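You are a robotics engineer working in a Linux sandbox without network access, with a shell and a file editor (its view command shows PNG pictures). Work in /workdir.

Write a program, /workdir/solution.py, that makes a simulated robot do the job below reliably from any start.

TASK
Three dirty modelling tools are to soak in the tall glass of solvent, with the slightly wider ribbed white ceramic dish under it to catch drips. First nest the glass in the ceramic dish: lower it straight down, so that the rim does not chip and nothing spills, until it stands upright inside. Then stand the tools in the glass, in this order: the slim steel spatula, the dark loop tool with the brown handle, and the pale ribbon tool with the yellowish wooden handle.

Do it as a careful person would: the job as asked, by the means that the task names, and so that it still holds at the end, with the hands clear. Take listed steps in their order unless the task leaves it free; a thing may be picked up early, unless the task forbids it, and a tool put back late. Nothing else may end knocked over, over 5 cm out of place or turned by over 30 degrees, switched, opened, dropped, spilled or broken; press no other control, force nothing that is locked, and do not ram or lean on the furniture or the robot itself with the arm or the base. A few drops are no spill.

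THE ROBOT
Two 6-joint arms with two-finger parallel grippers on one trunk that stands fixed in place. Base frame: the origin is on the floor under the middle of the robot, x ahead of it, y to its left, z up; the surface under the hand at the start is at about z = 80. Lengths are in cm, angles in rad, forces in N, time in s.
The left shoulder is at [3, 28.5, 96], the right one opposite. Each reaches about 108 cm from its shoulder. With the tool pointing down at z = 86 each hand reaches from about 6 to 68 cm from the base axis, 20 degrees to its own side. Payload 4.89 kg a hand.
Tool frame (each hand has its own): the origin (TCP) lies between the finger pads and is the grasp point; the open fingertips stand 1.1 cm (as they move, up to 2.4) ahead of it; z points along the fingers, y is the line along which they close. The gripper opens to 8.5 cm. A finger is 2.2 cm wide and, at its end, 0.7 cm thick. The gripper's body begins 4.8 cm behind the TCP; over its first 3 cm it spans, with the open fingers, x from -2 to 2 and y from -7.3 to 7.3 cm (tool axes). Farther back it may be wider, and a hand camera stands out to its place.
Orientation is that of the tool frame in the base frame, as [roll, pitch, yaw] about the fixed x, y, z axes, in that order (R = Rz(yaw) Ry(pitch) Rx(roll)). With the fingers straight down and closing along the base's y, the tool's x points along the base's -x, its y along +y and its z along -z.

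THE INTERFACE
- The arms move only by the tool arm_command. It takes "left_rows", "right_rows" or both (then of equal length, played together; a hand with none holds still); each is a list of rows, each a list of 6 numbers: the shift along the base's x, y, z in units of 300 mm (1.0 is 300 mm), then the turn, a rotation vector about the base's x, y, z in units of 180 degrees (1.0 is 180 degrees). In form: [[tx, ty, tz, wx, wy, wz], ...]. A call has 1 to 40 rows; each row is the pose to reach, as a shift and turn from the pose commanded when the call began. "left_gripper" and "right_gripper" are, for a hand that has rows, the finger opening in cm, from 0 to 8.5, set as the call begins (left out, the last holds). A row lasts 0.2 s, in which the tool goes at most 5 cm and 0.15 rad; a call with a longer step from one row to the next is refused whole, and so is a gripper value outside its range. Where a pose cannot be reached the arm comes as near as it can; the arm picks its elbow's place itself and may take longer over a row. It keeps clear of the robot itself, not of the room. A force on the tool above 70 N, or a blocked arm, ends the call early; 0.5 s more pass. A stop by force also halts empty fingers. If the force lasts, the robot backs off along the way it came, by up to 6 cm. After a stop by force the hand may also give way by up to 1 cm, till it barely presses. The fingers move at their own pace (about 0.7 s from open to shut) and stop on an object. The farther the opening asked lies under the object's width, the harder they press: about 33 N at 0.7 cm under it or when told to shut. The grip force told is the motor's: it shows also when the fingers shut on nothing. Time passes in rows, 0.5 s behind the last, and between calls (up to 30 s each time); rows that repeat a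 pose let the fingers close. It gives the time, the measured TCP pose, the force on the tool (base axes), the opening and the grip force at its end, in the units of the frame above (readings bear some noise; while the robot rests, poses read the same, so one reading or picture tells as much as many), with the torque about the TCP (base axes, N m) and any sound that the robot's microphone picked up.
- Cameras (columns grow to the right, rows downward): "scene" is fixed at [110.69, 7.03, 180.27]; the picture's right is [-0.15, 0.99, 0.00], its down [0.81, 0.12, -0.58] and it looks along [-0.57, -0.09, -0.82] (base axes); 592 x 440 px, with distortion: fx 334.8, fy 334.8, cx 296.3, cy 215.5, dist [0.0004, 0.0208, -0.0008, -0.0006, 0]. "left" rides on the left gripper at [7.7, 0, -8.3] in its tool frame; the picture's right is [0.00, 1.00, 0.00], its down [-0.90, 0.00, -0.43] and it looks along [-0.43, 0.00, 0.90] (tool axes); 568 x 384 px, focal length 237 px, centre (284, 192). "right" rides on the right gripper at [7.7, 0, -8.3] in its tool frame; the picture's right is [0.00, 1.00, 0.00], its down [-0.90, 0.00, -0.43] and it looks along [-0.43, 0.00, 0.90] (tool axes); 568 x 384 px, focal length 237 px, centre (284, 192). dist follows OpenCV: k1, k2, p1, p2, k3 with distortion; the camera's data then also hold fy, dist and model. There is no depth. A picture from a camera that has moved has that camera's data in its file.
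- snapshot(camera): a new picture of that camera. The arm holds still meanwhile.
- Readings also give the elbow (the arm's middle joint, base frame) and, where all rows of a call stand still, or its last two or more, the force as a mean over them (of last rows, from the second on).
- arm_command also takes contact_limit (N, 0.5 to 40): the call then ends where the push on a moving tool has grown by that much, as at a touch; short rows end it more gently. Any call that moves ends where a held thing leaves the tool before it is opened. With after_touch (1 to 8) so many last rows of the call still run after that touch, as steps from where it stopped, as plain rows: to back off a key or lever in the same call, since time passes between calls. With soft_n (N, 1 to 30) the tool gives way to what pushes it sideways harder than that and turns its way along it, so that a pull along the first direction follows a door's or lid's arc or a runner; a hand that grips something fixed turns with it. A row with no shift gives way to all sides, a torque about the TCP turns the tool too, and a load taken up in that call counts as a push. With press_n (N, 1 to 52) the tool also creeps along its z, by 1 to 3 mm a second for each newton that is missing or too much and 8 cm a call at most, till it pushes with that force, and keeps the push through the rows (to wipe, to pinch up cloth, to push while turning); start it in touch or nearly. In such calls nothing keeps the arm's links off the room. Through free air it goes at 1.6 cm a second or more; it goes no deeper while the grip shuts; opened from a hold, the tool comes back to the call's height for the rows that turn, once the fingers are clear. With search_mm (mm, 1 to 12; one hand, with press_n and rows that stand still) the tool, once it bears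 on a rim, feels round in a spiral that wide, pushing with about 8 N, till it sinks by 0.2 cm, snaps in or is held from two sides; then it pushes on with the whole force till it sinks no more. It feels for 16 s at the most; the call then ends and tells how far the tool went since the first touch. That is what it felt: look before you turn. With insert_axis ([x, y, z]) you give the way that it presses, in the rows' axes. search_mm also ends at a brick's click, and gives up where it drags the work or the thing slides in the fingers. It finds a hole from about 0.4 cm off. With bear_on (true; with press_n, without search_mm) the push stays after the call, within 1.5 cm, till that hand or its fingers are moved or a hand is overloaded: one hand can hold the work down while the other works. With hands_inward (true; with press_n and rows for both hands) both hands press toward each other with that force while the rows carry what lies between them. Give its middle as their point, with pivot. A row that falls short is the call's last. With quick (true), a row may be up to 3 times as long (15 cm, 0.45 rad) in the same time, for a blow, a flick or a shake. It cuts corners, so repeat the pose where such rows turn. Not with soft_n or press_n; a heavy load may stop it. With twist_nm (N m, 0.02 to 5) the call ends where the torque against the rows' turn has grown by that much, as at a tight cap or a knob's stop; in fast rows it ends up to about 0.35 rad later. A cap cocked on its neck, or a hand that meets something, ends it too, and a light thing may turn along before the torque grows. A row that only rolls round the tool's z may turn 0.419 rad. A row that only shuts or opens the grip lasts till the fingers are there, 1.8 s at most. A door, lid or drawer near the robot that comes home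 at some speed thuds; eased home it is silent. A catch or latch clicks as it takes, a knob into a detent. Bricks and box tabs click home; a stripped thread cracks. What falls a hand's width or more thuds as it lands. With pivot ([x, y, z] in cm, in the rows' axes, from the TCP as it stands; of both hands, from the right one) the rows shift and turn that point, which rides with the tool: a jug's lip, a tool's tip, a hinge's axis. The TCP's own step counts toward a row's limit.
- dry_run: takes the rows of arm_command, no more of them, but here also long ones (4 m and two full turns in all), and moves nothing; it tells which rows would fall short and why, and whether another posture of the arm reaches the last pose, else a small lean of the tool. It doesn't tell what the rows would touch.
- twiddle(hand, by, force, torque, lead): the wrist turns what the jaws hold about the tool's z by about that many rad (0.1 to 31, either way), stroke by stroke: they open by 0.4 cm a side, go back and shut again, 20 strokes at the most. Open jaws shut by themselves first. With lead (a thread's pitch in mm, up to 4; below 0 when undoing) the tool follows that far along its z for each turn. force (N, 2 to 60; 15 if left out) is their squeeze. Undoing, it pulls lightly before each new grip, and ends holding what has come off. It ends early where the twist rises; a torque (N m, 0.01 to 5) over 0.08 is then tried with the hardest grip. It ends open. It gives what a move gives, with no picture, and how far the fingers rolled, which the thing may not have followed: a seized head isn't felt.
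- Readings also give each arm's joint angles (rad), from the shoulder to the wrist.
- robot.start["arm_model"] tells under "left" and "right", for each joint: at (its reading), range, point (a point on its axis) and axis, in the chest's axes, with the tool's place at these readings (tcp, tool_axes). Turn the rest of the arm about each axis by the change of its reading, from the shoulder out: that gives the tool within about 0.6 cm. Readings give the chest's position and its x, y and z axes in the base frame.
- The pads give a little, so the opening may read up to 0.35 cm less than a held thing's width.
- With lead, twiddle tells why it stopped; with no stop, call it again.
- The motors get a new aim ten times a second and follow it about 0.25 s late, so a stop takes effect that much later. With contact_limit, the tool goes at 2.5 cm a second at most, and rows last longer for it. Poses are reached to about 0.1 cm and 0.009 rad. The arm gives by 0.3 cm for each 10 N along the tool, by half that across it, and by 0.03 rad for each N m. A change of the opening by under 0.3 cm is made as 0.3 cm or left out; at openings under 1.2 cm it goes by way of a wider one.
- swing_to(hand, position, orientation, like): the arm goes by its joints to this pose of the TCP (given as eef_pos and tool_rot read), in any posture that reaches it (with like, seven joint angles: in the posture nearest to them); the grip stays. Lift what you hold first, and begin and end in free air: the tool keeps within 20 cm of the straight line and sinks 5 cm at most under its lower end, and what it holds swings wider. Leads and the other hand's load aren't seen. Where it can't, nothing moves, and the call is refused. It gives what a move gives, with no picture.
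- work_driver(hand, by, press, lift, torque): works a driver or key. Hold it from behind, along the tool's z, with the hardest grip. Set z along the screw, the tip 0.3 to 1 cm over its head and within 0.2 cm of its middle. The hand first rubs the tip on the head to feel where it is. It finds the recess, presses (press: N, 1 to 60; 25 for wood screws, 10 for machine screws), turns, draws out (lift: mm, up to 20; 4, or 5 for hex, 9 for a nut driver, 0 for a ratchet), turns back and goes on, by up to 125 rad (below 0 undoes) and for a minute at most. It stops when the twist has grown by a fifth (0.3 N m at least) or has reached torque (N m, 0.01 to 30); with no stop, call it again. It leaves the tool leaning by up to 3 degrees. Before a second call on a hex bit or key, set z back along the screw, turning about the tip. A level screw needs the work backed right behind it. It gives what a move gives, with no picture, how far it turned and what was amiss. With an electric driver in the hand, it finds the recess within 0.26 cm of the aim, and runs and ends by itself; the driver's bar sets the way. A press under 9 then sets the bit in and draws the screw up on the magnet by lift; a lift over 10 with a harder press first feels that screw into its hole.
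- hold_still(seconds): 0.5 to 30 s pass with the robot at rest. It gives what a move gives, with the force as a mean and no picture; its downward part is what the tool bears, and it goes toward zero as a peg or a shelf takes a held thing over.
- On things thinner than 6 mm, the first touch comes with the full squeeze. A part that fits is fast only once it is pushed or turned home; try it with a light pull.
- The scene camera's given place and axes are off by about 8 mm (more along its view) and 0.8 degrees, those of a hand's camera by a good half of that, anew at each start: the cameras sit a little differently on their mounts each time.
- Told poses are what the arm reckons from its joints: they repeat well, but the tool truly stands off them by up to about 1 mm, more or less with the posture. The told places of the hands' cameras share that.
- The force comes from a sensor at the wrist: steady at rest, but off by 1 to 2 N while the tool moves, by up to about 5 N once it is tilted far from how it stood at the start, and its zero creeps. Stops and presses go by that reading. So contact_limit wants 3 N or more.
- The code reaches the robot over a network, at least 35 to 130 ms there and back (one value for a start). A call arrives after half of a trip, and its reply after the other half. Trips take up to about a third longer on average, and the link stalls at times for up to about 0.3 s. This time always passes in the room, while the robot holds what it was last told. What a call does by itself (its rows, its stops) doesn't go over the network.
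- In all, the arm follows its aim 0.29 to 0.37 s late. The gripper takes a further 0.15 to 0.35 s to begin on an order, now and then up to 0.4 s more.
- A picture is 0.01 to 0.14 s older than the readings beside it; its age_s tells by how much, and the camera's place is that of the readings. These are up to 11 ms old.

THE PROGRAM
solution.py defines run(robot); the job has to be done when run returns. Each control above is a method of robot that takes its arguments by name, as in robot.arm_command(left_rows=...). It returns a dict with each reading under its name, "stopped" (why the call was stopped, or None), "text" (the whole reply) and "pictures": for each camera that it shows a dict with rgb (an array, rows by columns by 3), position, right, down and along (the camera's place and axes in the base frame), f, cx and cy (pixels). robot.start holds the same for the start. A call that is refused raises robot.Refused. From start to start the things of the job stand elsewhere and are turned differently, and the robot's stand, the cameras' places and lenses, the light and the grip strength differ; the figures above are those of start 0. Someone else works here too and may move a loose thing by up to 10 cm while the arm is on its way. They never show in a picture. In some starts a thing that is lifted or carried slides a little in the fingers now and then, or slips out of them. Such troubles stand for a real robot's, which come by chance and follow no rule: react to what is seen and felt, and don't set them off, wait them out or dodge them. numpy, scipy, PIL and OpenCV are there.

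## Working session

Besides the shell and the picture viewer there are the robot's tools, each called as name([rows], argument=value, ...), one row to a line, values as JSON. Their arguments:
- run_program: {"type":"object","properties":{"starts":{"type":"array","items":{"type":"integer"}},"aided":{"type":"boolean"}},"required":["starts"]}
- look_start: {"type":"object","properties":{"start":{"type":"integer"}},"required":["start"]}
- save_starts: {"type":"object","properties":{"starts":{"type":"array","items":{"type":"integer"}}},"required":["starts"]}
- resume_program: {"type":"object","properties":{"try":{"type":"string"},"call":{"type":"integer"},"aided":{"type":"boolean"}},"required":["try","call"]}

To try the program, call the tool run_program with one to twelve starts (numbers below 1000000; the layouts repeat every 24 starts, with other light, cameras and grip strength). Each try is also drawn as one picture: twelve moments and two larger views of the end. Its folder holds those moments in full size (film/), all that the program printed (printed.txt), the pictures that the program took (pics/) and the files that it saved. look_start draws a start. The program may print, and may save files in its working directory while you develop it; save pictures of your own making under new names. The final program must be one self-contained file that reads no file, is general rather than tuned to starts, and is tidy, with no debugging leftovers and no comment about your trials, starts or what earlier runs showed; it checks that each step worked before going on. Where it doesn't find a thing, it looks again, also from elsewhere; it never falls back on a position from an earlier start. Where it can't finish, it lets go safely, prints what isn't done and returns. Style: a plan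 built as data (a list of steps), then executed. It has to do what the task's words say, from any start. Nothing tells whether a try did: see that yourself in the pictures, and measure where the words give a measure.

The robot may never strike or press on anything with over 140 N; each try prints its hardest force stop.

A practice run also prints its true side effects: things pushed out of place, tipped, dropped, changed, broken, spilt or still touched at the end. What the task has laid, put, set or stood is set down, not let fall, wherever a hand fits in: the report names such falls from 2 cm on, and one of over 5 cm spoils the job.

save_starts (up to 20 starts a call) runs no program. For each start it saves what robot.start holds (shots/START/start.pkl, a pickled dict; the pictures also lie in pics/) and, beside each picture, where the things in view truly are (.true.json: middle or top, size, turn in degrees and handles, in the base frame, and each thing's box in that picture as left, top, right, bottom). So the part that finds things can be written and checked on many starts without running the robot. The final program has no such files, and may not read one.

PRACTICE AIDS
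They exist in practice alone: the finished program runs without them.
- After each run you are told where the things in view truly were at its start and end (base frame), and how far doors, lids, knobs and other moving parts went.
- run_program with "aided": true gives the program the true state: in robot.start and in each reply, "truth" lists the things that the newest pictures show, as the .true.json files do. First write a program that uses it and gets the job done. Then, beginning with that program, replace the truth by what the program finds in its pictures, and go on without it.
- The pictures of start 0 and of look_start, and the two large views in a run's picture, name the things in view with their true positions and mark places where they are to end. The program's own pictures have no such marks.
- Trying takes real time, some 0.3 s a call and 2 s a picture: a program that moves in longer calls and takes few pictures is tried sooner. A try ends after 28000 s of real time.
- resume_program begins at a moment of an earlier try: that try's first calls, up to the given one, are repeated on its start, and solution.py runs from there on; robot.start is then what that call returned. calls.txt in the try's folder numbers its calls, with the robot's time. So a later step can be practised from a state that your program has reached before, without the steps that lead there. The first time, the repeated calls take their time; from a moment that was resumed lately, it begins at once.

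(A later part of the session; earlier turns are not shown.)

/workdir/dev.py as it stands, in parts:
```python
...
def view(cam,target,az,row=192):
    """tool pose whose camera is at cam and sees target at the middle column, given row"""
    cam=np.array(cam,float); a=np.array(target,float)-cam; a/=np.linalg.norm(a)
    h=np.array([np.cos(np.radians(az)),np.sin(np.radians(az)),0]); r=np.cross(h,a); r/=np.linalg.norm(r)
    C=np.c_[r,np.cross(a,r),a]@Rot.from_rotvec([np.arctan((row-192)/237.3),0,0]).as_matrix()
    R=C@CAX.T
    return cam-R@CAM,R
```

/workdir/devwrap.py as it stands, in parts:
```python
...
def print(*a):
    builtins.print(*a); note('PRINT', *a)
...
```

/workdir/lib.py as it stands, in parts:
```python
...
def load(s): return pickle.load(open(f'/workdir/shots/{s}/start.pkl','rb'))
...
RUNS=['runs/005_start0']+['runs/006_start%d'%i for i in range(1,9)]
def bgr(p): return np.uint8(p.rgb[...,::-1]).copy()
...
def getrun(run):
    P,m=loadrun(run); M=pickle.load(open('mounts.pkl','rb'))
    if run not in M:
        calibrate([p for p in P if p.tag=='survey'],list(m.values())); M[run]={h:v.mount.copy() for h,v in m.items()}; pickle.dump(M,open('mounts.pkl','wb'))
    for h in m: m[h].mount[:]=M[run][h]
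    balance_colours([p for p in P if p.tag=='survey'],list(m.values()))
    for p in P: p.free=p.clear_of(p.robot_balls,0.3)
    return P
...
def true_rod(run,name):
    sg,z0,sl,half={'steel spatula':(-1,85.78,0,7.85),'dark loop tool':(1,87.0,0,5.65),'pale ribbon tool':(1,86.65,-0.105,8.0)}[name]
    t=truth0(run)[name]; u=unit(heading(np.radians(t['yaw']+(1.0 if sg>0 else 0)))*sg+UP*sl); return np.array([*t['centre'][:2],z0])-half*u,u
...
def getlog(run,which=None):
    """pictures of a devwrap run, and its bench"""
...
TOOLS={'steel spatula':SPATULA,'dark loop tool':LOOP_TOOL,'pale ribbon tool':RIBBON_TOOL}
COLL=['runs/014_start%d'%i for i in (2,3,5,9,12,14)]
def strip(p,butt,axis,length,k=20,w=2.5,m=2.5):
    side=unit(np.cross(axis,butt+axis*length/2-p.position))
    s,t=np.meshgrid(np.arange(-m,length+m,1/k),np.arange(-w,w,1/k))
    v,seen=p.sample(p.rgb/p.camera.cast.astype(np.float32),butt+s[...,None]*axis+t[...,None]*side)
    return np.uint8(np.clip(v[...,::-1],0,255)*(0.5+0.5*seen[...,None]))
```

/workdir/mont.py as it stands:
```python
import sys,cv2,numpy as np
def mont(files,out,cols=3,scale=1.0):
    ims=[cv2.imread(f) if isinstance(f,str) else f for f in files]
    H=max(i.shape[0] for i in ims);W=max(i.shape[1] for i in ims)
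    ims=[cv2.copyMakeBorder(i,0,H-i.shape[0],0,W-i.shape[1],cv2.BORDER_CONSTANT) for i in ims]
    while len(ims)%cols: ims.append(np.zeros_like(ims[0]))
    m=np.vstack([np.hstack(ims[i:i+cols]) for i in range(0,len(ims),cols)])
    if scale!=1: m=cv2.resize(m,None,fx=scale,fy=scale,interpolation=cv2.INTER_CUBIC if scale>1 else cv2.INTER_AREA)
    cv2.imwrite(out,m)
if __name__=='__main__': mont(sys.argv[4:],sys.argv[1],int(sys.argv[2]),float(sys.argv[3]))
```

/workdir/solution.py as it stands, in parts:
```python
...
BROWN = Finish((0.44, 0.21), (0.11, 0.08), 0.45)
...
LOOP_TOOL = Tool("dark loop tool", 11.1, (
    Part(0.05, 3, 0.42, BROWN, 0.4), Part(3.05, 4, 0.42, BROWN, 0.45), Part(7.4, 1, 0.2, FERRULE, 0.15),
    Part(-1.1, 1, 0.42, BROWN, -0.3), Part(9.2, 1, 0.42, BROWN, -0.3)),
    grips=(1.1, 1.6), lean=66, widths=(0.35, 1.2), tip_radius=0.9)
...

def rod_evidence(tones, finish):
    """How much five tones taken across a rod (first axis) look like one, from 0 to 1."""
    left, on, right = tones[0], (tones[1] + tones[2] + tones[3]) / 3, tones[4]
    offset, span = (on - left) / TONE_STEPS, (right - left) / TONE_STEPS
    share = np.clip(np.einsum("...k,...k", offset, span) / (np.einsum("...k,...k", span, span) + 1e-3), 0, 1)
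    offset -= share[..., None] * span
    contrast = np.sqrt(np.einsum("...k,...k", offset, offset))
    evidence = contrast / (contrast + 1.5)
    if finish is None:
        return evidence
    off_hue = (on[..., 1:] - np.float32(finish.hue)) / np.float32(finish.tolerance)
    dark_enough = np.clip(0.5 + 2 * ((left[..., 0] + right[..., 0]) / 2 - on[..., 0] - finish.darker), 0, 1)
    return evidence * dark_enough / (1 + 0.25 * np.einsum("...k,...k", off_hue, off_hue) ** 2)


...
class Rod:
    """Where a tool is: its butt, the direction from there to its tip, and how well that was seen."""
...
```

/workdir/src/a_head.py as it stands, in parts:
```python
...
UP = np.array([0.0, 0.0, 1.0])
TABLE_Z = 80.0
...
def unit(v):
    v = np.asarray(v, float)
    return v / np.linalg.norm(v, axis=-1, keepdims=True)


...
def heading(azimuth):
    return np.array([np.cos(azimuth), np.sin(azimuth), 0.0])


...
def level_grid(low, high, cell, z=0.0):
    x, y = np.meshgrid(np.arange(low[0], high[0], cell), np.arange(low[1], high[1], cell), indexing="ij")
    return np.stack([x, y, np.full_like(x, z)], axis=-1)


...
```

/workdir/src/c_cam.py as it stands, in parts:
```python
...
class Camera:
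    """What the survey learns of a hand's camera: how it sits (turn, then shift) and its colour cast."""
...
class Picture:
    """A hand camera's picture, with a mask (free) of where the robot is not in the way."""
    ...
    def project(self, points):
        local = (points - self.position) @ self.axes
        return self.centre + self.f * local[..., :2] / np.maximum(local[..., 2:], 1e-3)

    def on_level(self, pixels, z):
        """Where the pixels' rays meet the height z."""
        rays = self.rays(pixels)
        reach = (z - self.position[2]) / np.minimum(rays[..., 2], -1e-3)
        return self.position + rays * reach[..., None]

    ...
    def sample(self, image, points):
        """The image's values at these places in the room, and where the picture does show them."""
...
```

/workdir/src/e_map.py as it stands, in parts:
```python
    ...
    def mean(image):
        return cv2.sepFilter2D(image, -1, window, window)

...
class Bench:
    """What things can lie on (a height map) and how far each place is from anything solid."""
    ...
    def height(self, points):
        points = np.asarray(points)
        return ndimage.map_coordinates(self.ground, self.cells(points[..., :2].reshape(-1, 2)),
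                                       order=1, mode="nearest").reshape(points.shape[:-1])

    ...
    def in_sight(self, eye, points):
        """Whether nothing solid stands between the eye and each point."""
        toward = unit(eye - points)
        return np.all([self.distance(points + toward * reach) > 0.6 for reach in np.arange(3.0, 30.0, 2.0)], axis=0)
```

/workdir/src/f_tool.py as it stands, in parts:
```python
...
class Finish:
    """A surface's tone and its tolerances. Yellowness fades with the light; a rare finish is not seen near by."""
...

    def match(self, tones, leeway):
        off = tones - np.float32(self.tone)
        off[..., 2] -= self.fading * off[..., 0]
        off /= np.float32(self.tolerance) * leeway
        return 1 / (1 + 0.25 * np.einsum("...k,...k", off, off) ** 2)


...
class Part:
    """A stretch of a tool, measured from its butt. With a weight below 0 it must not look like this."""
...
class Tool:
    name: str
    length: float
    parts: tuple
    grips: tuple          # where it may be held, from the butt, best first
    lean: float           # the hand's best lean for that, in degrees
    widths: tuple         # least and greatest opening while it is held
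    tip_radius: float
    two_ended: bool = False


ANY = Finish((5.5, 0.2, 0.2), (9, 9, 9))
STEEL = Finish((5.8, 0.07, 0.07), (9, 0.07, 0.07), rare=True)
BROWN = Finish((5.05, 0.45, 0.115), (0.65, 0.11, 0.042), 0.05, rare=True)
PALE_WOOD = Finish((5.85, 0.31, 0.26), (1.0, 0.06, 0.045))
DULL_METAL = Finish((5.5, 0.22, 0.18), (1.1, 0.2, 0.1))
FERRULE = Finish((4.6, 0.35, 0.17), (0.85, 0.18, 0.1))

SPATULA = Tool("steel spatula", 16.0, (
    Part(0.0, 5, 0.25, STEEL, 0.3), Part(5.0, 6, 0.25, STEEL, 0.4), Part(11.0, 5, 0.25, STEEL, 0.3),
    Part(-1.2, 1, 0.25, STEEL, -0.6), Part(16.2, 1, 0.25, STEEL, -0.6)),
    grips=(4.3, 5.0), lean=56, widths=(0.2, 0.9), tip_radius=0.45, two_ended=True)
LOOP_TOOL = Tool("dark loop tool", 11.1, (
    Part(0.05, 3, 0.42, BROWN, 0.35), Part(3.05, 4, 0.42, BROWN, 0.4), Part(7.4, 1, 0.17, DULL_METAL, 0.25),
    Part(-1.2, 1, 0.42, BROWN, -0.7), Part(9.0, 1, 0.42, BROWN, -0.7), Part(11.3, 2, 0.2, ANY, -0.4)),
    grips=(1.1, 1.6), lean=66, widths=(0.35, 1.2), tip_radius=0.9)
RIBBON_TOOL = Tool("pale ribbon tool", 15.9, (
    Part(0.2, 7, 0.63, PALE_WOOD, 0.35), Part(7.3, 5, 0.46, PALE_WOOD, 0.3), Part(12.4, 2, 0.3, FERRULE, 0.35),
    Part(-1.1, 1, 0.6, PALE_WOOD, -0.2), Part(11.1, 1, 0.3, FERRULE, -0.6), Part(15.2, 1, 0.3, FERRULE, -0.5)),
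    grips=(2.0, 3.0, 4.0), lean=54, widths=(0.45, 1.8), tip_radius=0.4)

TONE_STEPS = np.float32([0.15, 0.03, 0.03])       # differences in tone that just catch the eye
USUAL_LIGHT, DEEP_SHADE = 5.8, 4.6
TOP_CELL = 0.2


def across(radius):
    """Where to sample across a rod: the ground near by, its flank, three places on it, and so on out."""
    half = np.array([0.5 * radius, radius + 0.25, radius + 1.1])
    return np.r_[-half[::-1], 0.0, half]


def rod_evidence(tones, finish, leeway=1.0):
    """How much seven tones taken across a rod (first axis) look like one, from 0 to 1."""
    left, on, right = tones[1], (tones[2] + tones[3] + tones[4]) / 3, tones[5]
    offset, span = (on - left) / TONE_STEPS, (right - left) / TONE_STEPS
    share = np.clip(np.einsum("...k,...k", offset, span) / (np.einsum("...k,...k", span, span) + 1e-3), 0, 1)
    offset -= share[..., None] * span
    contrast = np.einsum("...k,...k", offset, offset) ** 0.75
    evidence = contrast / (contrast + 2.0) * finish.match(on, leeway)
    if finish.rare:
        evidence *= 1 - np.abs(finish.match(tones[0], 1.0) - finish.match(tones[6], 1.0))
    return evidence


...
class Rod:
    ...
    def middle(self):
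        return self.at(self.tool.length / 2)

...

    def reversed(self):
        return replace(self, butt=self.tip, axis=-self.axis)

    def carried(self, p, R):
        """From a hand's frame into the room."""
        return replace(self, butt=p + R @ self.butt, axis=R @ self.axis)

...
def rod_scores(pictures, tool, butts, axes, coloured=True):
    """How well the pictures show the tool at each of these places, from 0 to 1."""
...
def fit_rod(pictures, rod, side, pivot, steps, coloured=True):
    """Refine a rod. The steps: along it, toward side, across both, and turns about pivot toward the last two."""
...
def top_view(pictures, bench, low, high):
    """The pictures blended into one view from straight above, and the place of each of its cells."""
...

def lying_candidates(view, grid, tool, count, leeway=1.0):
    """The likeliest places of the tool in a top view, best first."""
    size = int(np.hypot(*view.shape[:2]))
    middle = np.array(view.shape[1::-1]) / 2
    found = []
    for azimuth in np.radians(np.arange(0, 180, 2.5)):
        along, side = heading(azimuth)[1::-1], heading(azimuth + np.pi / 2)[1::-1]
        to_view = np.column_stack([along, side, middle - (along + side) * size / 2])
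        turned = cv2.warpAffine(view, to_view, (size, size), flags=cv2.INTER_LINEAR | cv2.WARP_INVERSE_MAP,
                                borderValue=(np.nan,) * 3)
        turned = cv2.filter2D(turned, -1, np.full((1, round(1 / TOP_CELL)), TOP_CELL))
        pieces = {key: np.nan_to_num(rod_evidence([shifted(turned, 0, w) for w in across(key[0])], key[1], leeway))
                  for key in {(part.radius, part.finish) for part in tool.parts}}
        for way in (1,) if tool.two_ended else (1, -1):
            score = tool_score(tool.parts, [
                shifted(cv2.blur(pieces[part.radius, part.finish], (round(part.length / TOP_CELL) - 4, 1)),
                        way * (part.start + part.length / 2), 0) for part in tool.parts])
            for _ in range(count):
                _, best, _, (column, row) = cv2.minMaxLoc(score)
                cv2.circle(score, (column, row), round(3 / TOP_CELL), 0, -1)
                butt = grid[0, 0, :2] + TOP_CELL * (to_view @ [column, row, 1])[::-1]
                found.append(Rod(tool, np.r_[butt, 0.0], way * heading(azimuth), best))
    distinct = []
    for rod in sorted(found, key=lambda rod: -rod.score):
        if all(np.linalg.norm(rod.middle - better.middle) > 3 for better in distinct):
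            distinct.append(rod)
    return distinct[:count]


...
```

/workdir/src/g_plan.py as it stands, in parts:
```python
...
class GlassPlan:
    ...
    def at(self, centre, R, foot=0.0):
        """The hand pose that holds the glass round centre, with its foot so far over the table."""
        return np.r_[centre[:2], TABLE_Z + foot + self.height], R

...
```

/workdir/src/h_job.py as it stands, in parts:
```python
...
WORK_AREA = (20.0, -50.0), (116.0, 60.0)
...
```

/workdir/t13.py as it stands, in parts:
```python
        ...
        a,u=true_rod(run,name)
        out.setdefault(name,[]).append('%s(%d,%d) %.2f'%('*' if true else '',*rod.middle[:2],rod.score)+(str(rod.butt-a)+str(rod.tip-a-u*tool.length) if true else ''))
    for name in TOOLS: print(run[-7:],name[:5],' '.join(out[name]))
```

```bash
cd /workdir && cat >> lib.py <<'EOF'
def parts_of(pics,rod,coloured=True):
    global tool_score
    keep=tool_score; out=[]
    def spy(parts,ev): out.append(np.array(ev)[:,0]); return keep(parts,ev)
    tool_score=spy
    try: s=rod_scores(pics,rod.tool,rod.butt[None],rod.axis[None],coloured)[0]
    finally: tool_score=keep
    return round(s,2),out[0]
import copyreg
def cached(run):
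    f=run+'/P.pkl'
    if not os.path.exists(f):
        P,b=getlog(run)
        pickle.dump([(dict(p.__dict__,camera=None,rgb=np.uint8(p.rgb),grey=None),p.camera.cast) for p in P],open(f,'wb'))
    P=[]
    for d,cast in pickle.load(open(f,'rb')):
        p=Picture.__new__(Picture); p.__dict__=d; p.camera=Camera(); p.camera.cast=cast; p.rgb=np.float32(p.rgb); p.grey=p.rgb@np.float32([.3,.5,.2]); P.append(p)
    b=Bench.__new__(Bench); b.__dict__=pickle.load(open(run+'/bench.pkl','rb')); b.free=b.free.astype(np.float32)
    return P,b
EOF
cat > t14.py <<'EOF'
from lib import *
D=pickle.load(open('D.pkl','rb')); ims=[]
for run in COLL[:1]+COLL[2:4]+COLL[5:]:
    P,b=cached(run); name='dark loop tool'; tool=LOOP_TOOL; a,u=true_rod(run,name); r=Rod(tool,a,u)
    rev=Rod(tool,a+7.1*u,-u)
    pics=[p for p in P if np.linalg.norm(p.position-r.middle)<42 and p.sample(p.grey,r.at(np.array([-2,5,12.])))[1].all() and b.in_sight(p.position,r.at(np.array([0,5,10.]))+UP*.5).all()]
    for p in pics:
        d=p.position-r.middle
        if run==COLL[2]: print(p.tag[:6],int(np.linalg.norm(d)),(unit(d)@np.column_stack([u,np.cross(UP,u),UP])),parts_of([p],r),parts_of([p],rev))
        if run in (COLL[2],): ims.append(strip(p,a,u,11,24,1.8,4))
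    f=fit_rod(pics,r,np.cross(UP,u),5,(0.25,0.15,0.2,0.025,0.035)); print(run,len(pics),f.butt-a,f.tip-r.tip,parts_of(pics,f),parts_of(pics,rev))
mont(ims,'v/a.png',4)
EOF
python t14.py; df -h /workdir | tail -1
```

```text
runs/014_start2 10 [-0.08  0.07 -0.23] [-0.21  0.02  0.01] (np.float64(0.51), array([0.46, 0.53, 0.71, 0.03, 0.02, 0.14])) (np.float64(0.28), array([0.5 , 0.45, 0.13, 0.2 , 0.03, 0.24]))
 33 [ 0.86 -0.23  0.46] (np.float64(0.61), array([0.59, 0.81, 0.75, 0.06, 0.07, 0.22])) (np.float64(0.39), array([0.8 , 0.65, 0.15, 0.12, 0.06, 0.33]))
 20 [-0.09 -0.05  0.99] (np.float64(0.34), array([0.15, 0.55, 0.61, 0.05, 0.06, 0.05])) (np.float64(0.21), array([0.66, 0.16, 0.1 , 0.08, 0.06, 0.22]))
 20 [-0.55  0.41  0.73] (np.float64(0.41), array([0.48, 0.43, 0.45, 0.05, 0.06, 0.15])) (np.float64(0.33), array([0.42, 0.48, 0.16, 0.07, 0.05, 0.06]))
 20 [-0.23  0.05  0.97] (np.float64(0.55), array([0.64, 0.66, 0.47, 0.08, 0.06, 0.06])) (np.float64(0.38), array([0.62, 0.68, 0.1 , 0.08, 0.07, 0.09]))
 20 [-0.21 -0.51  0.83] (np.float64(0.67), array([0.84, 0.81, 0.55, 0.07, 0.06, 0.1 ])) (np.float64(0.5), array([0.78, 0.86, 0.24, 0.07, 0.06, 0.34]))
 19 [ 0.08 -0.09  0.99] (np.float64(0.54), array([0.74, 0.44, 0.78, 0.07, 0.07, 0.15])) (np.float64(0.31), array([0.34, 0.74, 0.17, 0.15, 0.07, 0.3 ]))
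 19 [-0.03 -0.68  0.73] (np.float64(0.56), array([0.77, 0.58, 0.62, 0.05, 0.07, 0.21])) (np.float64(0.37), array([0.5 , 0.79, 0.28, 0.07, 0.05, 0.61]))
runs/014_start5 7 [ 0.07 -0.14 -0.05] [ 0.23 -0.07 -0.44] (np.float64(0.63), array([0.63, 0.67, 0.64, 0.03, 0.03, 0.05])) (np.float64(0.39), array([0.6 , 0.63, 0.15, 0.06, 0.02, 0.26]))
runs/014_start9 10 [ 0.1   0.07 -0.16] [ 0.    0.04 -0.25] (np.float64(0.6), array([0.58, 0.65, 0.66, 0.02, 0.02, 0.12])) (np.float64(0.33), array([0.59, 0.51, 0.12, 0.15, 0.02, 0.19]))
runs/014_start14 8 [ 0.12 -0.06 -0.05] [ 0.24  0.   -0.39] (np.float64(0.65), array([0.67, 0.71, 0.64, 0.02, 0.03, 0.09])) (np.float64(0.34), array([0.64, 0.63, 0.1 , 0.2 , 0.01, 0.16]))
/dev/vda        252G  3.6G   78G   5% /
```

View /workdir/v/a.png

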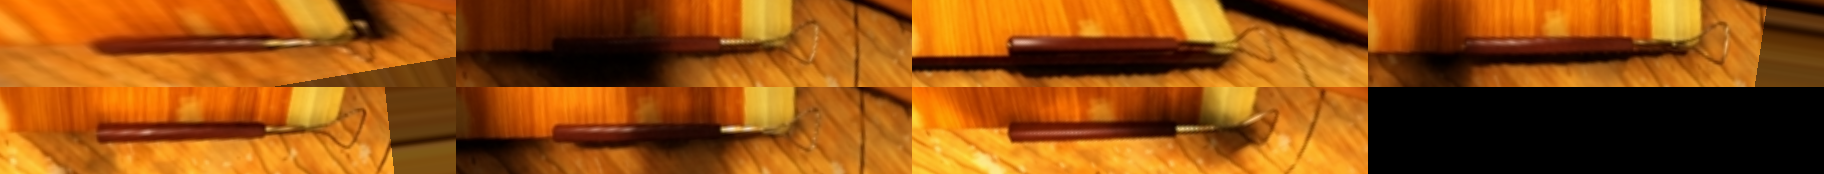

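```bash
cd /workdir && cat > t12.py <<'EOF'
from lib import *
import sys,time
name='dark loop tool'
B2=replace(BROWN,tone=(4.95,0.47,0.17),tolerance=(0.5,0.07,0.05),fading=0.0)
def mk(B,fer): return replace(LOOP_TOOL,parts=(Part(0.05, 3, 0.42, B, 0.45), Part(3.05, 4, 0.42, B, 0.55),Part(-1.2, 1, 0.42, B, -0.7), Part(7.6+fer, 1, 0.42, B, -0.7)))
for run in COLL[int(sys.argv[1])::2]:
    P,b=cached(run); S=[p for p in P if p.tag=='survey']; v,g=top_view(S,b,(50,-40),(116,40))
    for tool,lee in ((mk(BROWN,1),1.4),(mk(B2,1),1.0)):
        a,u=true_rod(run,name); t=time.time()
        R=lying_candidates(v,g,tool,8,lee)
        istrue=lambda r: '*' if np.linalg.norm((r.at(3.55)-a-u*3.55)[:2])<1.5 else ''
        print('S',lee,run[-7:],' '.join('%s(%d,%d) %.2f'%(istrue(r),*r.middle[:2],r.score) for r in R),'%.0fs'%(time.time()-t))
EOF
(python t12.py 0 > o12.txt &  python t12.py 1 > o13.txt; wait); cat o12.txt o13.txt | sort -k1,2
```

```text
S 1.0 _start2 *(90,13) 0.87 *(92,9) 0.86 (80,-11) 0.65 (85,-9) 0.64 (78,-24) 0.51 (75,-21) 0.50 (86,-18) 0.45 (89,-18) 0.43 6s
S 1.0 _start3 *(90,18) 0.83 *(92,14) 0.81 (83,-4) 0.60 (87,-3) 0.52 (75,-16) 0.50 (93,0) 0.49 (78,-19) 0.46 (80,-6) 0.41 5s
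S 1.0 _start5 *(90,18) 0.73 *(92,14) 0.69 (82,-5) 0.63 (87,-3) 0.58 (93,0) 0.52 (75,-16) 0.50 (90,-1) 0.49 (78,-19) 0.48 5s
S 1.0 _start9 *(91,13) 0.78 *(92,9) 0.76 (80,-10) 0.73 (83,-9) 0.68 (91,-5) 0.45 (75,-22) 0.43 (77,-12) 0.43 (95,-4) 0.43 5s
S 1.0 start12 *(92,9) 0.87 *(90,13) 0.87 (82,-9) 0.66 (79,-11) 0.57 (77,-24) 0.50 (75,-21) 0.46 (91,-5) 0.46 (95,-4) 0.45 5s
S 1.0 start14 *(91,18) 0.76 *(92,14) 0.74 (82,-5) 0.64 (78,-7) 0.62 (78,-19) 0.53 (75,-16) 0.49 (95,0) 0.40 (87,-12) 0.38 5s
S 1.4 _start2 (75,-22) 0.65 (78,-24) 0.64 *(90,13) 0.63 *(92,9) 0.63 (95,-26) 0.57 (86,-8) 0.54 (91,-26) 0.54 (84,-18) 0.54 5s
S 1.4 _start3 (78,-19) 0.69 (75,-17) 0.69 (96,-21) 0.60 (91,-21) 0.58 (89,-12) 0.52 (84,-13) 0.51 (92,0) 0.50 (91,-15) 0.48 5s
S 1.4 _start5 (75,-16) 0.68 (78,-19) 0.68 (96,-21) 0.60 (91,-21) 0.58 (89,-12) 0.52 (84,-13) 0.50 (113,7) 0.48 (107,-18) 0.46 5s
S 1.4 _start9 (75,-22) 0.67 (78,-24) 0.66 (96,-26) 0.58 (82,-9) 0.57 (91,-26) 0.56 (87,-7) 0.55 (85,-18) 0.54 (89,-17) 0.54 5s
S 1.4 start12 *(90,13) 0.78 *(92,9) 0.77 (77,-24) 0.66 (75,-22) 0.65 (63,-14) 0.63 (64,-10) 0.63 (82,-9) 0.54 (113,1) 0.54 4s
S 1.4 start14 (84,-4) 0.68 (80,-5) 0.66 (78,-19) 0.66 (63,-9) 0.65 (75,-17) 0.64 (77,-7) 0.63 (100,-36) 0.63 (107,-19) 0.62 5s
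```

```bash
cd /workdir && python - <<'EOF'
def sub(f,a,b):
    s=open(f).read(); assert s.count(a)==1,(f,a,s.count(a)); open(f,'w').write(s.replace(a,b))
f='src/f_tool.py'
sub(f,'''    def match(self, tones, leeway):''','''    def match(self, tones):''')
sub(f,'np.float32(self.tolerance) * leeway','np.float32(self.tolerance)')
sub(f,'def rod_evidence(tones, finish, leeway=1.0):','def rod_evidence(tones, finish):')
sub(f,'finish.match(on, leeway)','finish.match(on)')
sub(f,'finish.match(tones[0], 1.0) - finish.match(tones[6], 1.0)','finish.match(tones[0]) - finish.match(tones[6])')
sub(f,'''    parts: tuple
    grips''','''    parts: tuple
    sure: float           # a score that no other thing reaches
    grips''')
sub(f,'''    two_ended: bool = False
''','''    two_ended: bool = False
    blurred_parts: tuple = ()         # how it looks from afar, where that differs
''')
s=open(f).read()
a=s.index('ANY = Finish'); b=s.index('TONE_STEPS =')
s=s[:a]+'''ANY = Finish((5.5, 0.2, 0.2), (9, 9, 9))
STEEL = Finish((5.8, 0.08, 0.08), (9, 0.08, 0.08), rare=True)
BROWN = Finish((5.05, 0.45, 0.115), (0.65, 0.11, 0.042), 0.05, rare=True)
BLURRED_BROWN = Finish((4.95, 0.47, 0.17), (0.5, 0.07, 0.05), rare=True)
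PALE_WOOD = Finish((5.85, 0.31, 0.26), (1.0, 0.065, 0.05))
DULL_METAL = Finish((5.5, 0.22, 0.18), (1.1, 0.2, 0.1))
FERRULE = Finish((4.7, 0.35, 0.18), (0.9, 0.18, 0.1))

SPATULA = Tool(
    "steel spatula", 16.0,
    (Part(0.0, 5, 0.25, STEEL, 0.3), Part(5.0, 6, 0.25, STEEL, 0.4), Part(11.0, 5, 0.25, STEEL, 0.3),
     Part(-1.2, 1, 0.25, STEEL, -0.6), Part(16.2, 1, 0.25, STEEL, -0.6)),
    sure=0.62, grips=(4.3, 5.0), lean=56, widths=(0.2, 0.9), tip_radius=0.45, two_ended=True)
LOOP_TOOL = Tool(
    "dark loop tool", 11.1,
    (Part(0.05, 3, 0.42, BROWN, 0.35), Part(3.05, 4, 0.42, BROWN, 0.4), Part(7.4, 1, 0.17, DULL_METAL, 0.25),
     Part(-1.2, 1, 0.42, BROWN, -0.7), Part(9.0, 1, 0.42, BROWN, -0.7), Part(11.3, 2, 0.2, ANY, -0.4)),
    sure=0.44, grips=(1.4, 1.9), lean=66, widths=(0.35, 1.2), tip_radius=0.9,
    blurred_parts=(Part(0.05, 3, 0.42, BLURRED_BROWN, 0.45), Part(3.05, 4, 0.42, BLURRED_BROWN, 0.55),
                   Part(-1.2, 1, 0.42, BLURRED_BROWN, -0.7), Part(8.6, 1, 0.42, BLURRED_BROWN, -0.7)))
RIBBON_TOOL = Tool(
    "pale ribbon tool", 15.9,
    (Part(0.3, 7, 0.63, PALE_WOOD, 0.35), Part(7.5, 5, 0.46, PALE_WOOD, 0.3), Part(12.7, 2, 0.3, FERRULE, 0.35),
     Part(-1.1, 1, 0.6, PALE_WOOD, -0.2), Part(11.4, 1, 0.3, FERRULE, -0.6), Part(15.4, 1, 0.3, FERRULE, -0.5)),
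    sure=0.53, grips=(2.0, 3.0, 4.0), lean=54, widths=(0.45, 1.8), tip_radius=0.4)

'''+s[b:]
s=s.replace('''    def reversed(self):
        return replace(self, butt=self.tip, axis=-self.axis)
''','''    def reversed(self):
        """The tool the other way round, with its handle where it was."""
        handle = max(part.start + part.length for part in self.tool.parts if part.finish == self.tool.parts[0].finish
                     and part.weight > 0)
        return replace(self, butt=self.at(handle), axis=-self.axis)
''')
a=s.index('def lying_candidates')
s=s[:a]+'''def distinct(rods, count):
    """The best rods, without those that repeat a better one."""
    kept = []
    for rod in sorted(rods, key=lambda rod: -rod.score):
        if all(np.linalg.norm(rod.at(3.5) - better.at(3.5)) > 3 and np.linalg.norm(rod.middle - better.middle) > 3
               for better in kept):
            kept.append(rod)
    return kept[:count]


def shifted(image, right, down):
    """The image as seen so many cm farther right and down."""
    return cv2.warpAffine(image, np.float32([[1, 0, -right / TOP_CELL], [0, 1, -down / TOP_CELL]]), image.shape[1::-1])


def lying_candidates(view, grid, tool, count, blurred):
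    """The likeliest places of the tool in a top view, best first."""
    parts = blurred and tool.blurred_parts or tool.parts
    middle, found = np.array(view.shape[1::-1]) / 2, []
    for azimuth in np.radians(np.arange(0, 180, 2.5)):
        axes = np.column_stack([heading(azimuth)[1::-1], heading(azimuth + np.pi / 2)[1::-1]])
        size = np.int32(2 * middle @ np.abs(axes))
        to_view = np.column_stack([axes, middle - axes @ size / 2])
        turned = cv2.warpAffine(view, to_view, size, flags=cv2.INTER_LINEAR | cv2.WARP_INVERSE_MAP,
                                borderValue=(np.nan,) * 3)
        turned = cv2.filter2D(turned, -1, np.full((1, round(1 / TOP_CELL)), TOP_CELL))
        pieces = {key: np.nan_to_num(rod_evidence([shifted(turned, 0, w) for w in across(key[0])], key[1]))
                  for key in {(part.radius, part.finish) for part in parts}}
        for way in (1,) if tool.two_ended else (1, -1):
            score = tool_score(parts, [
                shifted(cv2.blur(pieces[part.radius, part.finish], (round(part.length / TOP_CELL) - 4, 1)),
                        way * (part.start + part.length / 2), 0) for part in parts])
            for _ in range(count):
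                _, best, _, (column, row) = cv2.minMaxLoc(score)
                cv2.circle(score, (column, row), round(3 / TOP_CELL), 0, -1)
                butt = grid[0, 0] + TOP_CELL * np.r_[(to_view @ [column, row, 1])[::-1], 0]
                found.append(Rod(tool, butt, way * heading(azimuth), best))
    return distinct(found, count)


def in_depth(pictures, picture, rod):
    """Slide a rod's ends along one picture's rays to where all the pictures agree best."""
    heights = np.arange(TABLE_Z + 0.3, TABLE_Z + 9.5, 0.3)
    butts, tips = (picture.on_level(picture.project(end), z.ravel())
                   for end, z in zip((rod.butt, rod.tip), np.meshgrid(heights, heights)))
    axes = unit(tips - butts)
    butts = (butts + tips - axes * rod.tool.length) / 2
    scores = rod_scores(pictures, rod.tool, butts, axes)
    best = np.argmax(scores - 0.1 * np.abs(axes[:, 2]))
    return Rod(rod.tool, butts[best], axes[best], scores[best])


def spotted(pictures, bench, tool, centre, reach):
    """Likely places of a tool round centre, on the table or on what stands there, each seen in one picture."""
    low, high = centre[:2] - reach, centre[:2] + reach
    ground = bench.height(level_grid(low, high, 1.0))
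    raised = ground > TABLE_Z + 3
    levels = [np.median(ground[part]) + 0.4 for part in (raised, ~raised) if part.mean() > 0.03]
    rods = []
    for picture, level in itertools.product(pictures, levels):
        grid = level_grid(low, high, TOP_CELL, level)
        tones, seen = picture.sample(picture.tones, grid)
        tones[~seen] = np.nan
        blurred = np.linalg.norm(picture.position - centre) > 30
        rods += [in_depth(pictures, picture, rod) for rod in lying_candidates(tones, grid, tool, 2, blurred)]
    return rods


def refined(pictures, rod):
    """The rod fitted in all its freedoms, whichever way round suits the pictures better."""
    def fit(start):
        return fit_rod(pictures, start, np.cross(UP, start.axis), 4.0, (0.25, 0.15, 0.2, 0.025, 0.035))

    rod = fit(rod)
    return rod if rod.tool.two_ended else max(rod, fit(rod.reversed()), key=lambda option: option.score)
'''
open(f,'w').write(s)
EOF
cat > t12.py <<'EOF'
from lib import *
import sys,time
for run in COLL[int(sys.argv[1])::2]:
    P,b=cached(run); v,g=top_view([p for p in P if p.tag=='survey'],b,*WORK_AREA)
    D=pickle.load(open('D.pkl','rb'))
    for name,tool in TOOLS.items():
        a,u=true_rod(run,name); t=time.time(); T=Rod(tool,a,u)
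        istrue=lambda r: '*' if np.linalg.norm((r.middle-T.middle)[:2])<1.5 and (tool.two_ended or u@r.axis>0.9) else '~' if np.linalg.norm((r.at(3.5)-T.at(3.5))[:2])<1.5 else ''
        R=lying_candidates(v,g,tool,4,True)
        print('S',run[-7:],name[:5],' '.join('%s(%d,%d) %.2f'%(istrue(r),*r.middle[:2],r.score) for r in R),'%.0fs'%(time.time()-t))
        o=[]; t=time.time()
        for _,_,true,sc,butt,axis,score,ix in [d for d in D if d[0]==run and d[1]==name][:4]:
            pics=[P[i] for i in ix]; c=butt+axis*tool.length/2
            r=max((refined(pics,r) for r in distinct(spotted(pics,b,tool,c,13.),2)),key=lambda r:r.score)
            o.append('%s(%d,%d) %.2f'%(istrue(r),*r.middle[:2],r.score))
        print('C',run[-7:],name[:5],' '.join(o),'%.0fs'%(time.time()-t))
if sys.argv[1]=='0':
    Q,b=cached('runs/013_start7'); pics=Q[46:49]; t=time.time()
    R=distinct(spotted(pics,b,SPATULA,np.array([44,-6,81.]),24.),3); print('R',[(r.butt,r.tip,round(r.score,2)) for r in R+[refined(pics,R[0])]],time.time()-t)
EOF
(python t12.py 0 > o12.txt &  python t12.py 1 > o13.txt; wait); cat o12.txt o13.txt | sort -k1,1r -k3,3
```

```text
S _start2 dark  ~(91,13) 0.87 (84,-9) 0.65 (75,-21) 0.50 (86,-18) 0.45 9s
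S _start3 dark  ~(90,18) 0.82 (83,-4) 0.62 (75,-16) 0.51 (91,0) 0.46 8s
S _start5 dark  ~(91,18) 0.75 (83,-4) 0.63 (93,0) 0.52 (75,-16) 0.52 7s
S _start9 dark  ~(91,13) 0.81 (80,-11) 0.68 (92,-5) 0.46 (83,-9) 0.44 8s
S start12 dark  *(92,9) 0.87 (82,-10) 0.64 (77,-24) 0.52 (79,-11) 0.46 8s
S start14 dark  ~(91,18) 0.79 (82,-5) 0.65 (78,-19) 0.53 (87,-13) 0.38 8s
S _start2 pale  *(93,1) 0.53 (88,8) 0.41 (67,15) 0.40 (64,12) 0.38 24s
S _start3 pale  *(93,6) 0.52 (88,13) 0.38 (67,20) 0.38 (93,-26) 0.37 25s
S _start5 pale  *(93,6) 0.49 (95,-26) 0.37 (66,18) 0.36 (88,13) 0.35 20s
S _start9 pale  *(93,1) 0.51 (67,15) 0.42 (96,-30) 0.41 (88,8) 0.41 20s
S start12 pale  *(93,1) 0.56 (67,15) 0.45 (88,8) 0.42 (64,12) 0.38 18s
S start14 pale  *(93,6) 0.50 (67,20) 0.40 (96,-25) 0.39 (65,17) 0.37 19s
S _start2 steel *(59,-13) 0.68 (55,39) 0.55 (66,14) 0.48 (46,47) 0.39 9s
S _start3 steel *(59,-8) 0.67 (46,51) 0.46 (66,19) 0.45 (62,52) 0.44 9s
S _start5 steel *(59,-8) 0.75 (46,51) 0.45 (55,44) 0.43 (66,19) 0.43 8s
S _start9 steel *(59,-12) 0.59 (55,39) 0.54 (66,14) 0.43 (46,46) 0.36 8s
S start12 steel *(59,-13) 0.63 (55,39) 0.54 (66,14) 0.53 (46,46) 0.39 6s
S start14 steel *(59,-7) 0.64 (66,19) 0.48 (47,51) 0.43 (62,52) 0.39 6s
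R [(array([ 52.41, -11.57,  80.3 ]), array([52.41,  4.43, 80.3 ]), np.float64(0.54)), (array([52.42, -8.03, 80.3 ]), array([52.42,  7.97, 80.3 ]), np.float64(0.32)), (array([ 52.45, -15.12,  80.33]), array([52.25,  0.88, 80.57]), np.float64(0.27)), (array([ 52.4 , -11.51,  79.85]), array([52.45,  4.49, 80.34]), 0.56)] 10.074907302856445
C _start2 dark  (91,11) 0.49 *(92,9) 0.72 (90,-17) 0.40 (89,-17) 0.41 19s
C _start3 dark  (91,17) 0.50 (90,-12) 0.41 (90,-12) 0.45 (77,-7) 0.33 19s
C _start5 dark  (90,-12) 0.45 (90,-12) 0.38 (88,-12) 0.42 *(92,14) 0.48 19s
C _start9 dark  (90,-17) 0.41 *(92,9) 0.48 *(92,9) 0.72 (82,9) 0.61 19s
C start12 dark  (96,-6) 0.53 (92,-17) 0.40 *(92,9) 0.68 (81,8) 0.44 21s
C start14 dark  (64,-8) 0.56 (90,-12) 0.44 (91,-17) 0.34 ~(91,17) 0.48 23s
C _start2 pale  *(93,1) 0.59 (65,12) 0.45 (111,6) 0.42 (104,16) 0.34 35s
C _start3 pale  *(93,6) 0.63 (63,15) 0.37 (110,13) 0.40 (95,-26) 0.37 35s
C _start5 pale  *(93,6) 0.62 (107,17) 0.41 (67,20) 0.40 (95,-25) 0.41 32s
C _start9 pale  *(93,1) 0.59 (110,9) 0.45 (63,10) 0.46 (107,14) 0.38 33s
C start12 pale  *(93,0) 0.60 (63,10) 0.45 (63,10) 0.46 *(93,1) 0.50 30s
C start14 pale  *(93,6) 0.63 (68,21) 0.41 (104,21) 0.45 (88,-28) 0.41 32s
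C _start2 steel (54,40) 0.45 (62,46) 0.39 *(59,-13) 0.80 (56,40) 0.71 14s
C _start3 steel (54,45) 0.47 (53,44) 0.51 (56,45) 0.72 *(59,-8) 0.80 14s
C _start5 steel (46,51) 0.47 *(59,-8) 0.82 (54,45) 0.61 (56,45) 0.66 15s
C _start9 steel (54,40) 0.47 (56,40) 0.64 (55,40) 0.64 (46,47) 0.54 14s
C start12 steel (62,45) 0.53 (55,40) 0.60 (62,48) 0.37 (56,40) 0.67 12s
C start14 steel (54,45) 0.64 (46,52) 0.53 (56,45) 0.69 *(59,-8) 0.81 13s
```

```bash
cd /workdir && cat > t8.py <<'EOF'
from lib import *
ims=[]
for run in RUNS[:1]+RUNS[2:3]:
    P=getrun(run); print([(i,p.hand,p.tag) for i,p in enumerate(P) if p.tag!='survey'][-16:])
    for p in P:
        if 'out' in p.tag or 'end' in p.tag:
            g=np.array(p.truth['tall glass']['centre']) if 'tall glass' in p.truth else None
            if g is None: continue
            c=g+UP*3; k=int(237*11/np.linalg.norm(p.position-c))
            ims.append(cv2.resize(cv2.getRectSubPix(bgr(p),(2*k,2*k),tuple(p.project(c))),(300,300),interpolation=cv2.INTER_CUBIC))
mont(ims[:12],'v/a.png',6)
EOF
python t8.py
```

```text
[(37, 'left', 'dark loop tool lifted'), (38, 'left', 'dark loop tool above'), (39, 'right', 'dark loop tool watch'), (40, 'right', 'dark loop tool in'), (41, 'right', 'dark loop tool out'), (42, 'left', 'dark loop tool out'), (43, 'left', 'pale ribbon tool far'), (44, 'left', 'pale ribbon tool mid'), (45, 'left', 'pale ribbon tool near'), (46, 'left', 'pale ribbon tool gripped'), (47, 'left', 'pale ribbon tool lifted'), (48, 'left', 'pale ribbon tool above'), (49, 'right', 'pale ribbon tool watch'), (50, 'right', 'pale ribbon tool in'), (51, 'right', 'pale ribbon tool out'), (52, 'left', 'pale ribbon tool out')]
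[(24, 'right', 'steel spatula mid'), (25, 'right', 'steel spatula near'), (26, 'right', 'steel spatula gripped'), (27, 'right', 'steel spatula lifted'), (28, 'right', 'steel spatula above'), (29, 'left', 'steel spatula watch'), (30, 'left', 'steel spatula in'), (31, 'left', 'steel spatula out'), (32, 'right', 'steel spatula out'), (33, 'left', 'dark loop tool far'), (34, 'left', 'dark loop tool mid'), (35, 'left', 'dark loop tool near'), (36, 'left', 'dark loop tool gripped'), (37, 'left', 'dark loop tool lifted'), (38, 'left', 'dark loop tool above'), (39, 'right', 'dark loop tool watch')]
```

View /workdir/v/a.png

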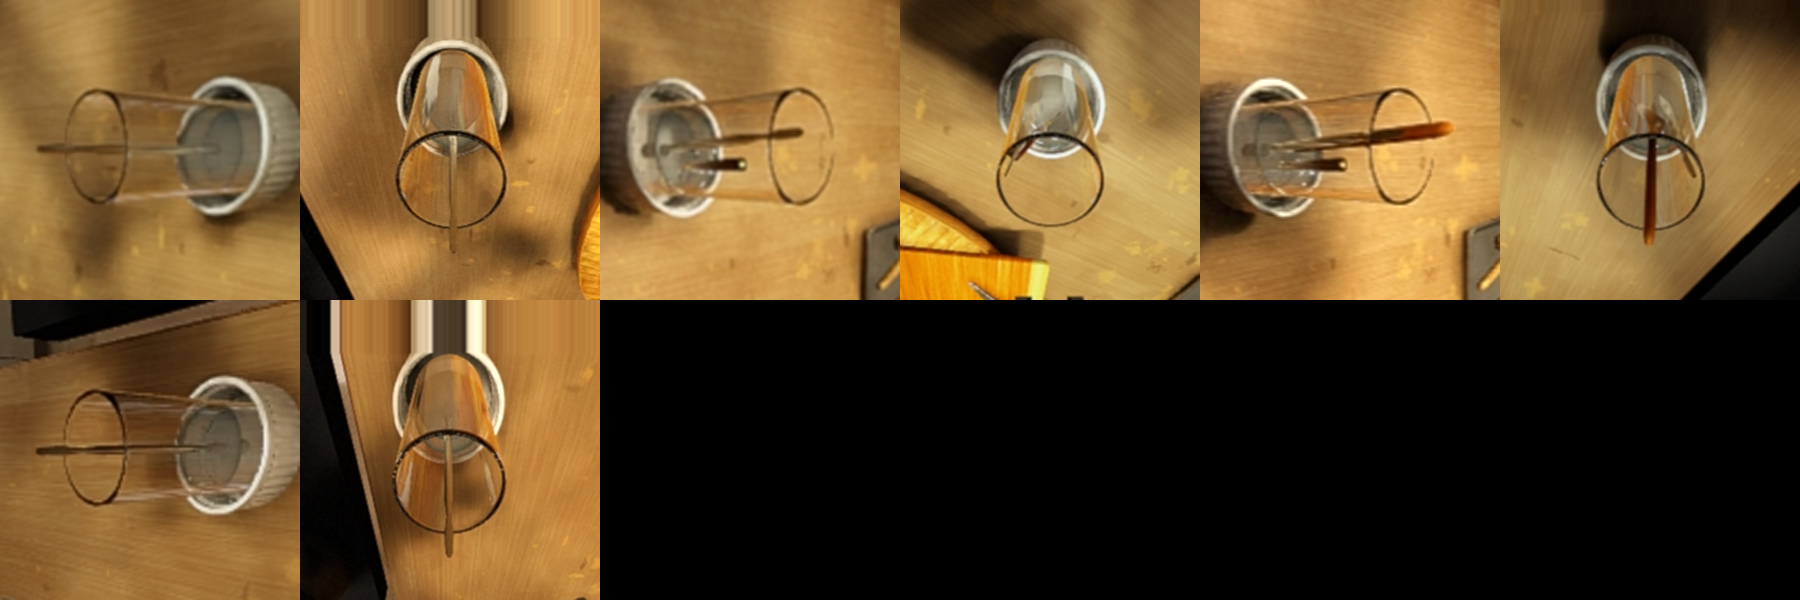

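```bash
cd /workdir && cat > t14.py <<'EOF'
from lib import *
D=pickle.load(open('D.pkl','rb')); ims=[]
for run,name,k in ((0,'steel spatula',3),(1,'steel spatula',2),(5,'steel spatula',0),(3,'dark loop tool',3),(4,'dark loop tool',0),(5,'dark loop tool',0),(0,'dark loop tool',0),(1,'dark loop tool',2),(4,'pale ribbon tool',1),(3,'pale ribbon tool',1)):
    run=COLL[run]; P,b=cached(run); tool=TOOLS[name]
    _,_,true,sc,butt,axis,score,ix=[d for d in D if d[0]==run and d[1]==name][k]
    pics=[P[i] for i in ix]; c=butt+axis*tool.length/2
    r=max((refined(pics,r) for r in distinct(spotted(pics,b,tool,c,13.),2)),key=lambda r:r.score)
    print(name[:5],r.butt,r.tip,b.height(r.at(np.array([0,.5,1])*tool.length)),parts_of(pics,r))
    ims.append(np.hstack([cv2.resize(strip(p,r.butt,r.axis,16),(420,100)) for p in pics]))
mont(ims,'v/a.png',2)
EOF
python t14.py
```

```text
steel [48.62 39.87 81.11] [64.59 40.71 80.76] [80.87 80.   80.  ] (np.float64(0.71), array([0.84, 0.8 , 0.55, 0.05, 0.03]))
steel [48.26 44.62 80.95] [64.24 45.48 81.13] [80.87 80.84 80.29] (np.float64(0.72), array([0.84, 0.8 , 0.59, 0.06, 0.03]))
steel [46.75 44.65 81.18] [62.72 45.6  81.  ] [80.81 80.   80.74] (np.float64(0.64), array([0.59, 0.71, 0.62, 0.03, 0.03]))
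dark  [86.32  4.96 79.94] [79.1  13.35 80.73] [86.64 86.47 86.45] (np.float64(0.61), array([0.67, 0.56, 0.8 , 0.03, 0.07, 0.06]))
dark  [91.77 -5.76 80.87] [101.9   -8.15  84.74] [87.32 86.62 85.58] (np.float64(0.53), array([0.67, 0.51, 0.7 , 0.13, 0.06, 0.07]))
dark  [65.74 -3.51 85.7 ] [ 62.77 -14.2   85.73] [85.71 85.64 85.58] (np.float64(0.56), array([0.53, 0.62, 0.73, 0.06, 0.05, 0.09]))
dark  [93.67  6.92 86.78] [88.92 16.95 86.83] [86.6  86.61 86.3 ] (np.float64(0.49), array([0.56, 0.46, 0.48, 0.05, 0.03, 0.04]))
dark  [ 84.59 -12.19  88.39] [ 95.63 -13.33  88.58] [87.3 87.3 87.3] (np.float64(0.45), array([0.41, 0.41, 0.7 , 0.03, 0.06, 0.04]))
pale  [58.54  4.5  83.32] [68.25 16.47 87.22] [86.29 86.89 86.85] (np.float64(0.45), array([0.44, 0.47, 0.69, 0.3 , 0.14, 0.07]))
pale  [113.61   2.18  85.91] [106.48  16.38  85.31] [85.71 85.65 85.73] (np.float64(0.45), array([0.58, 0.28, 0.64, 0.3 , 0.04, 0.07]))
```

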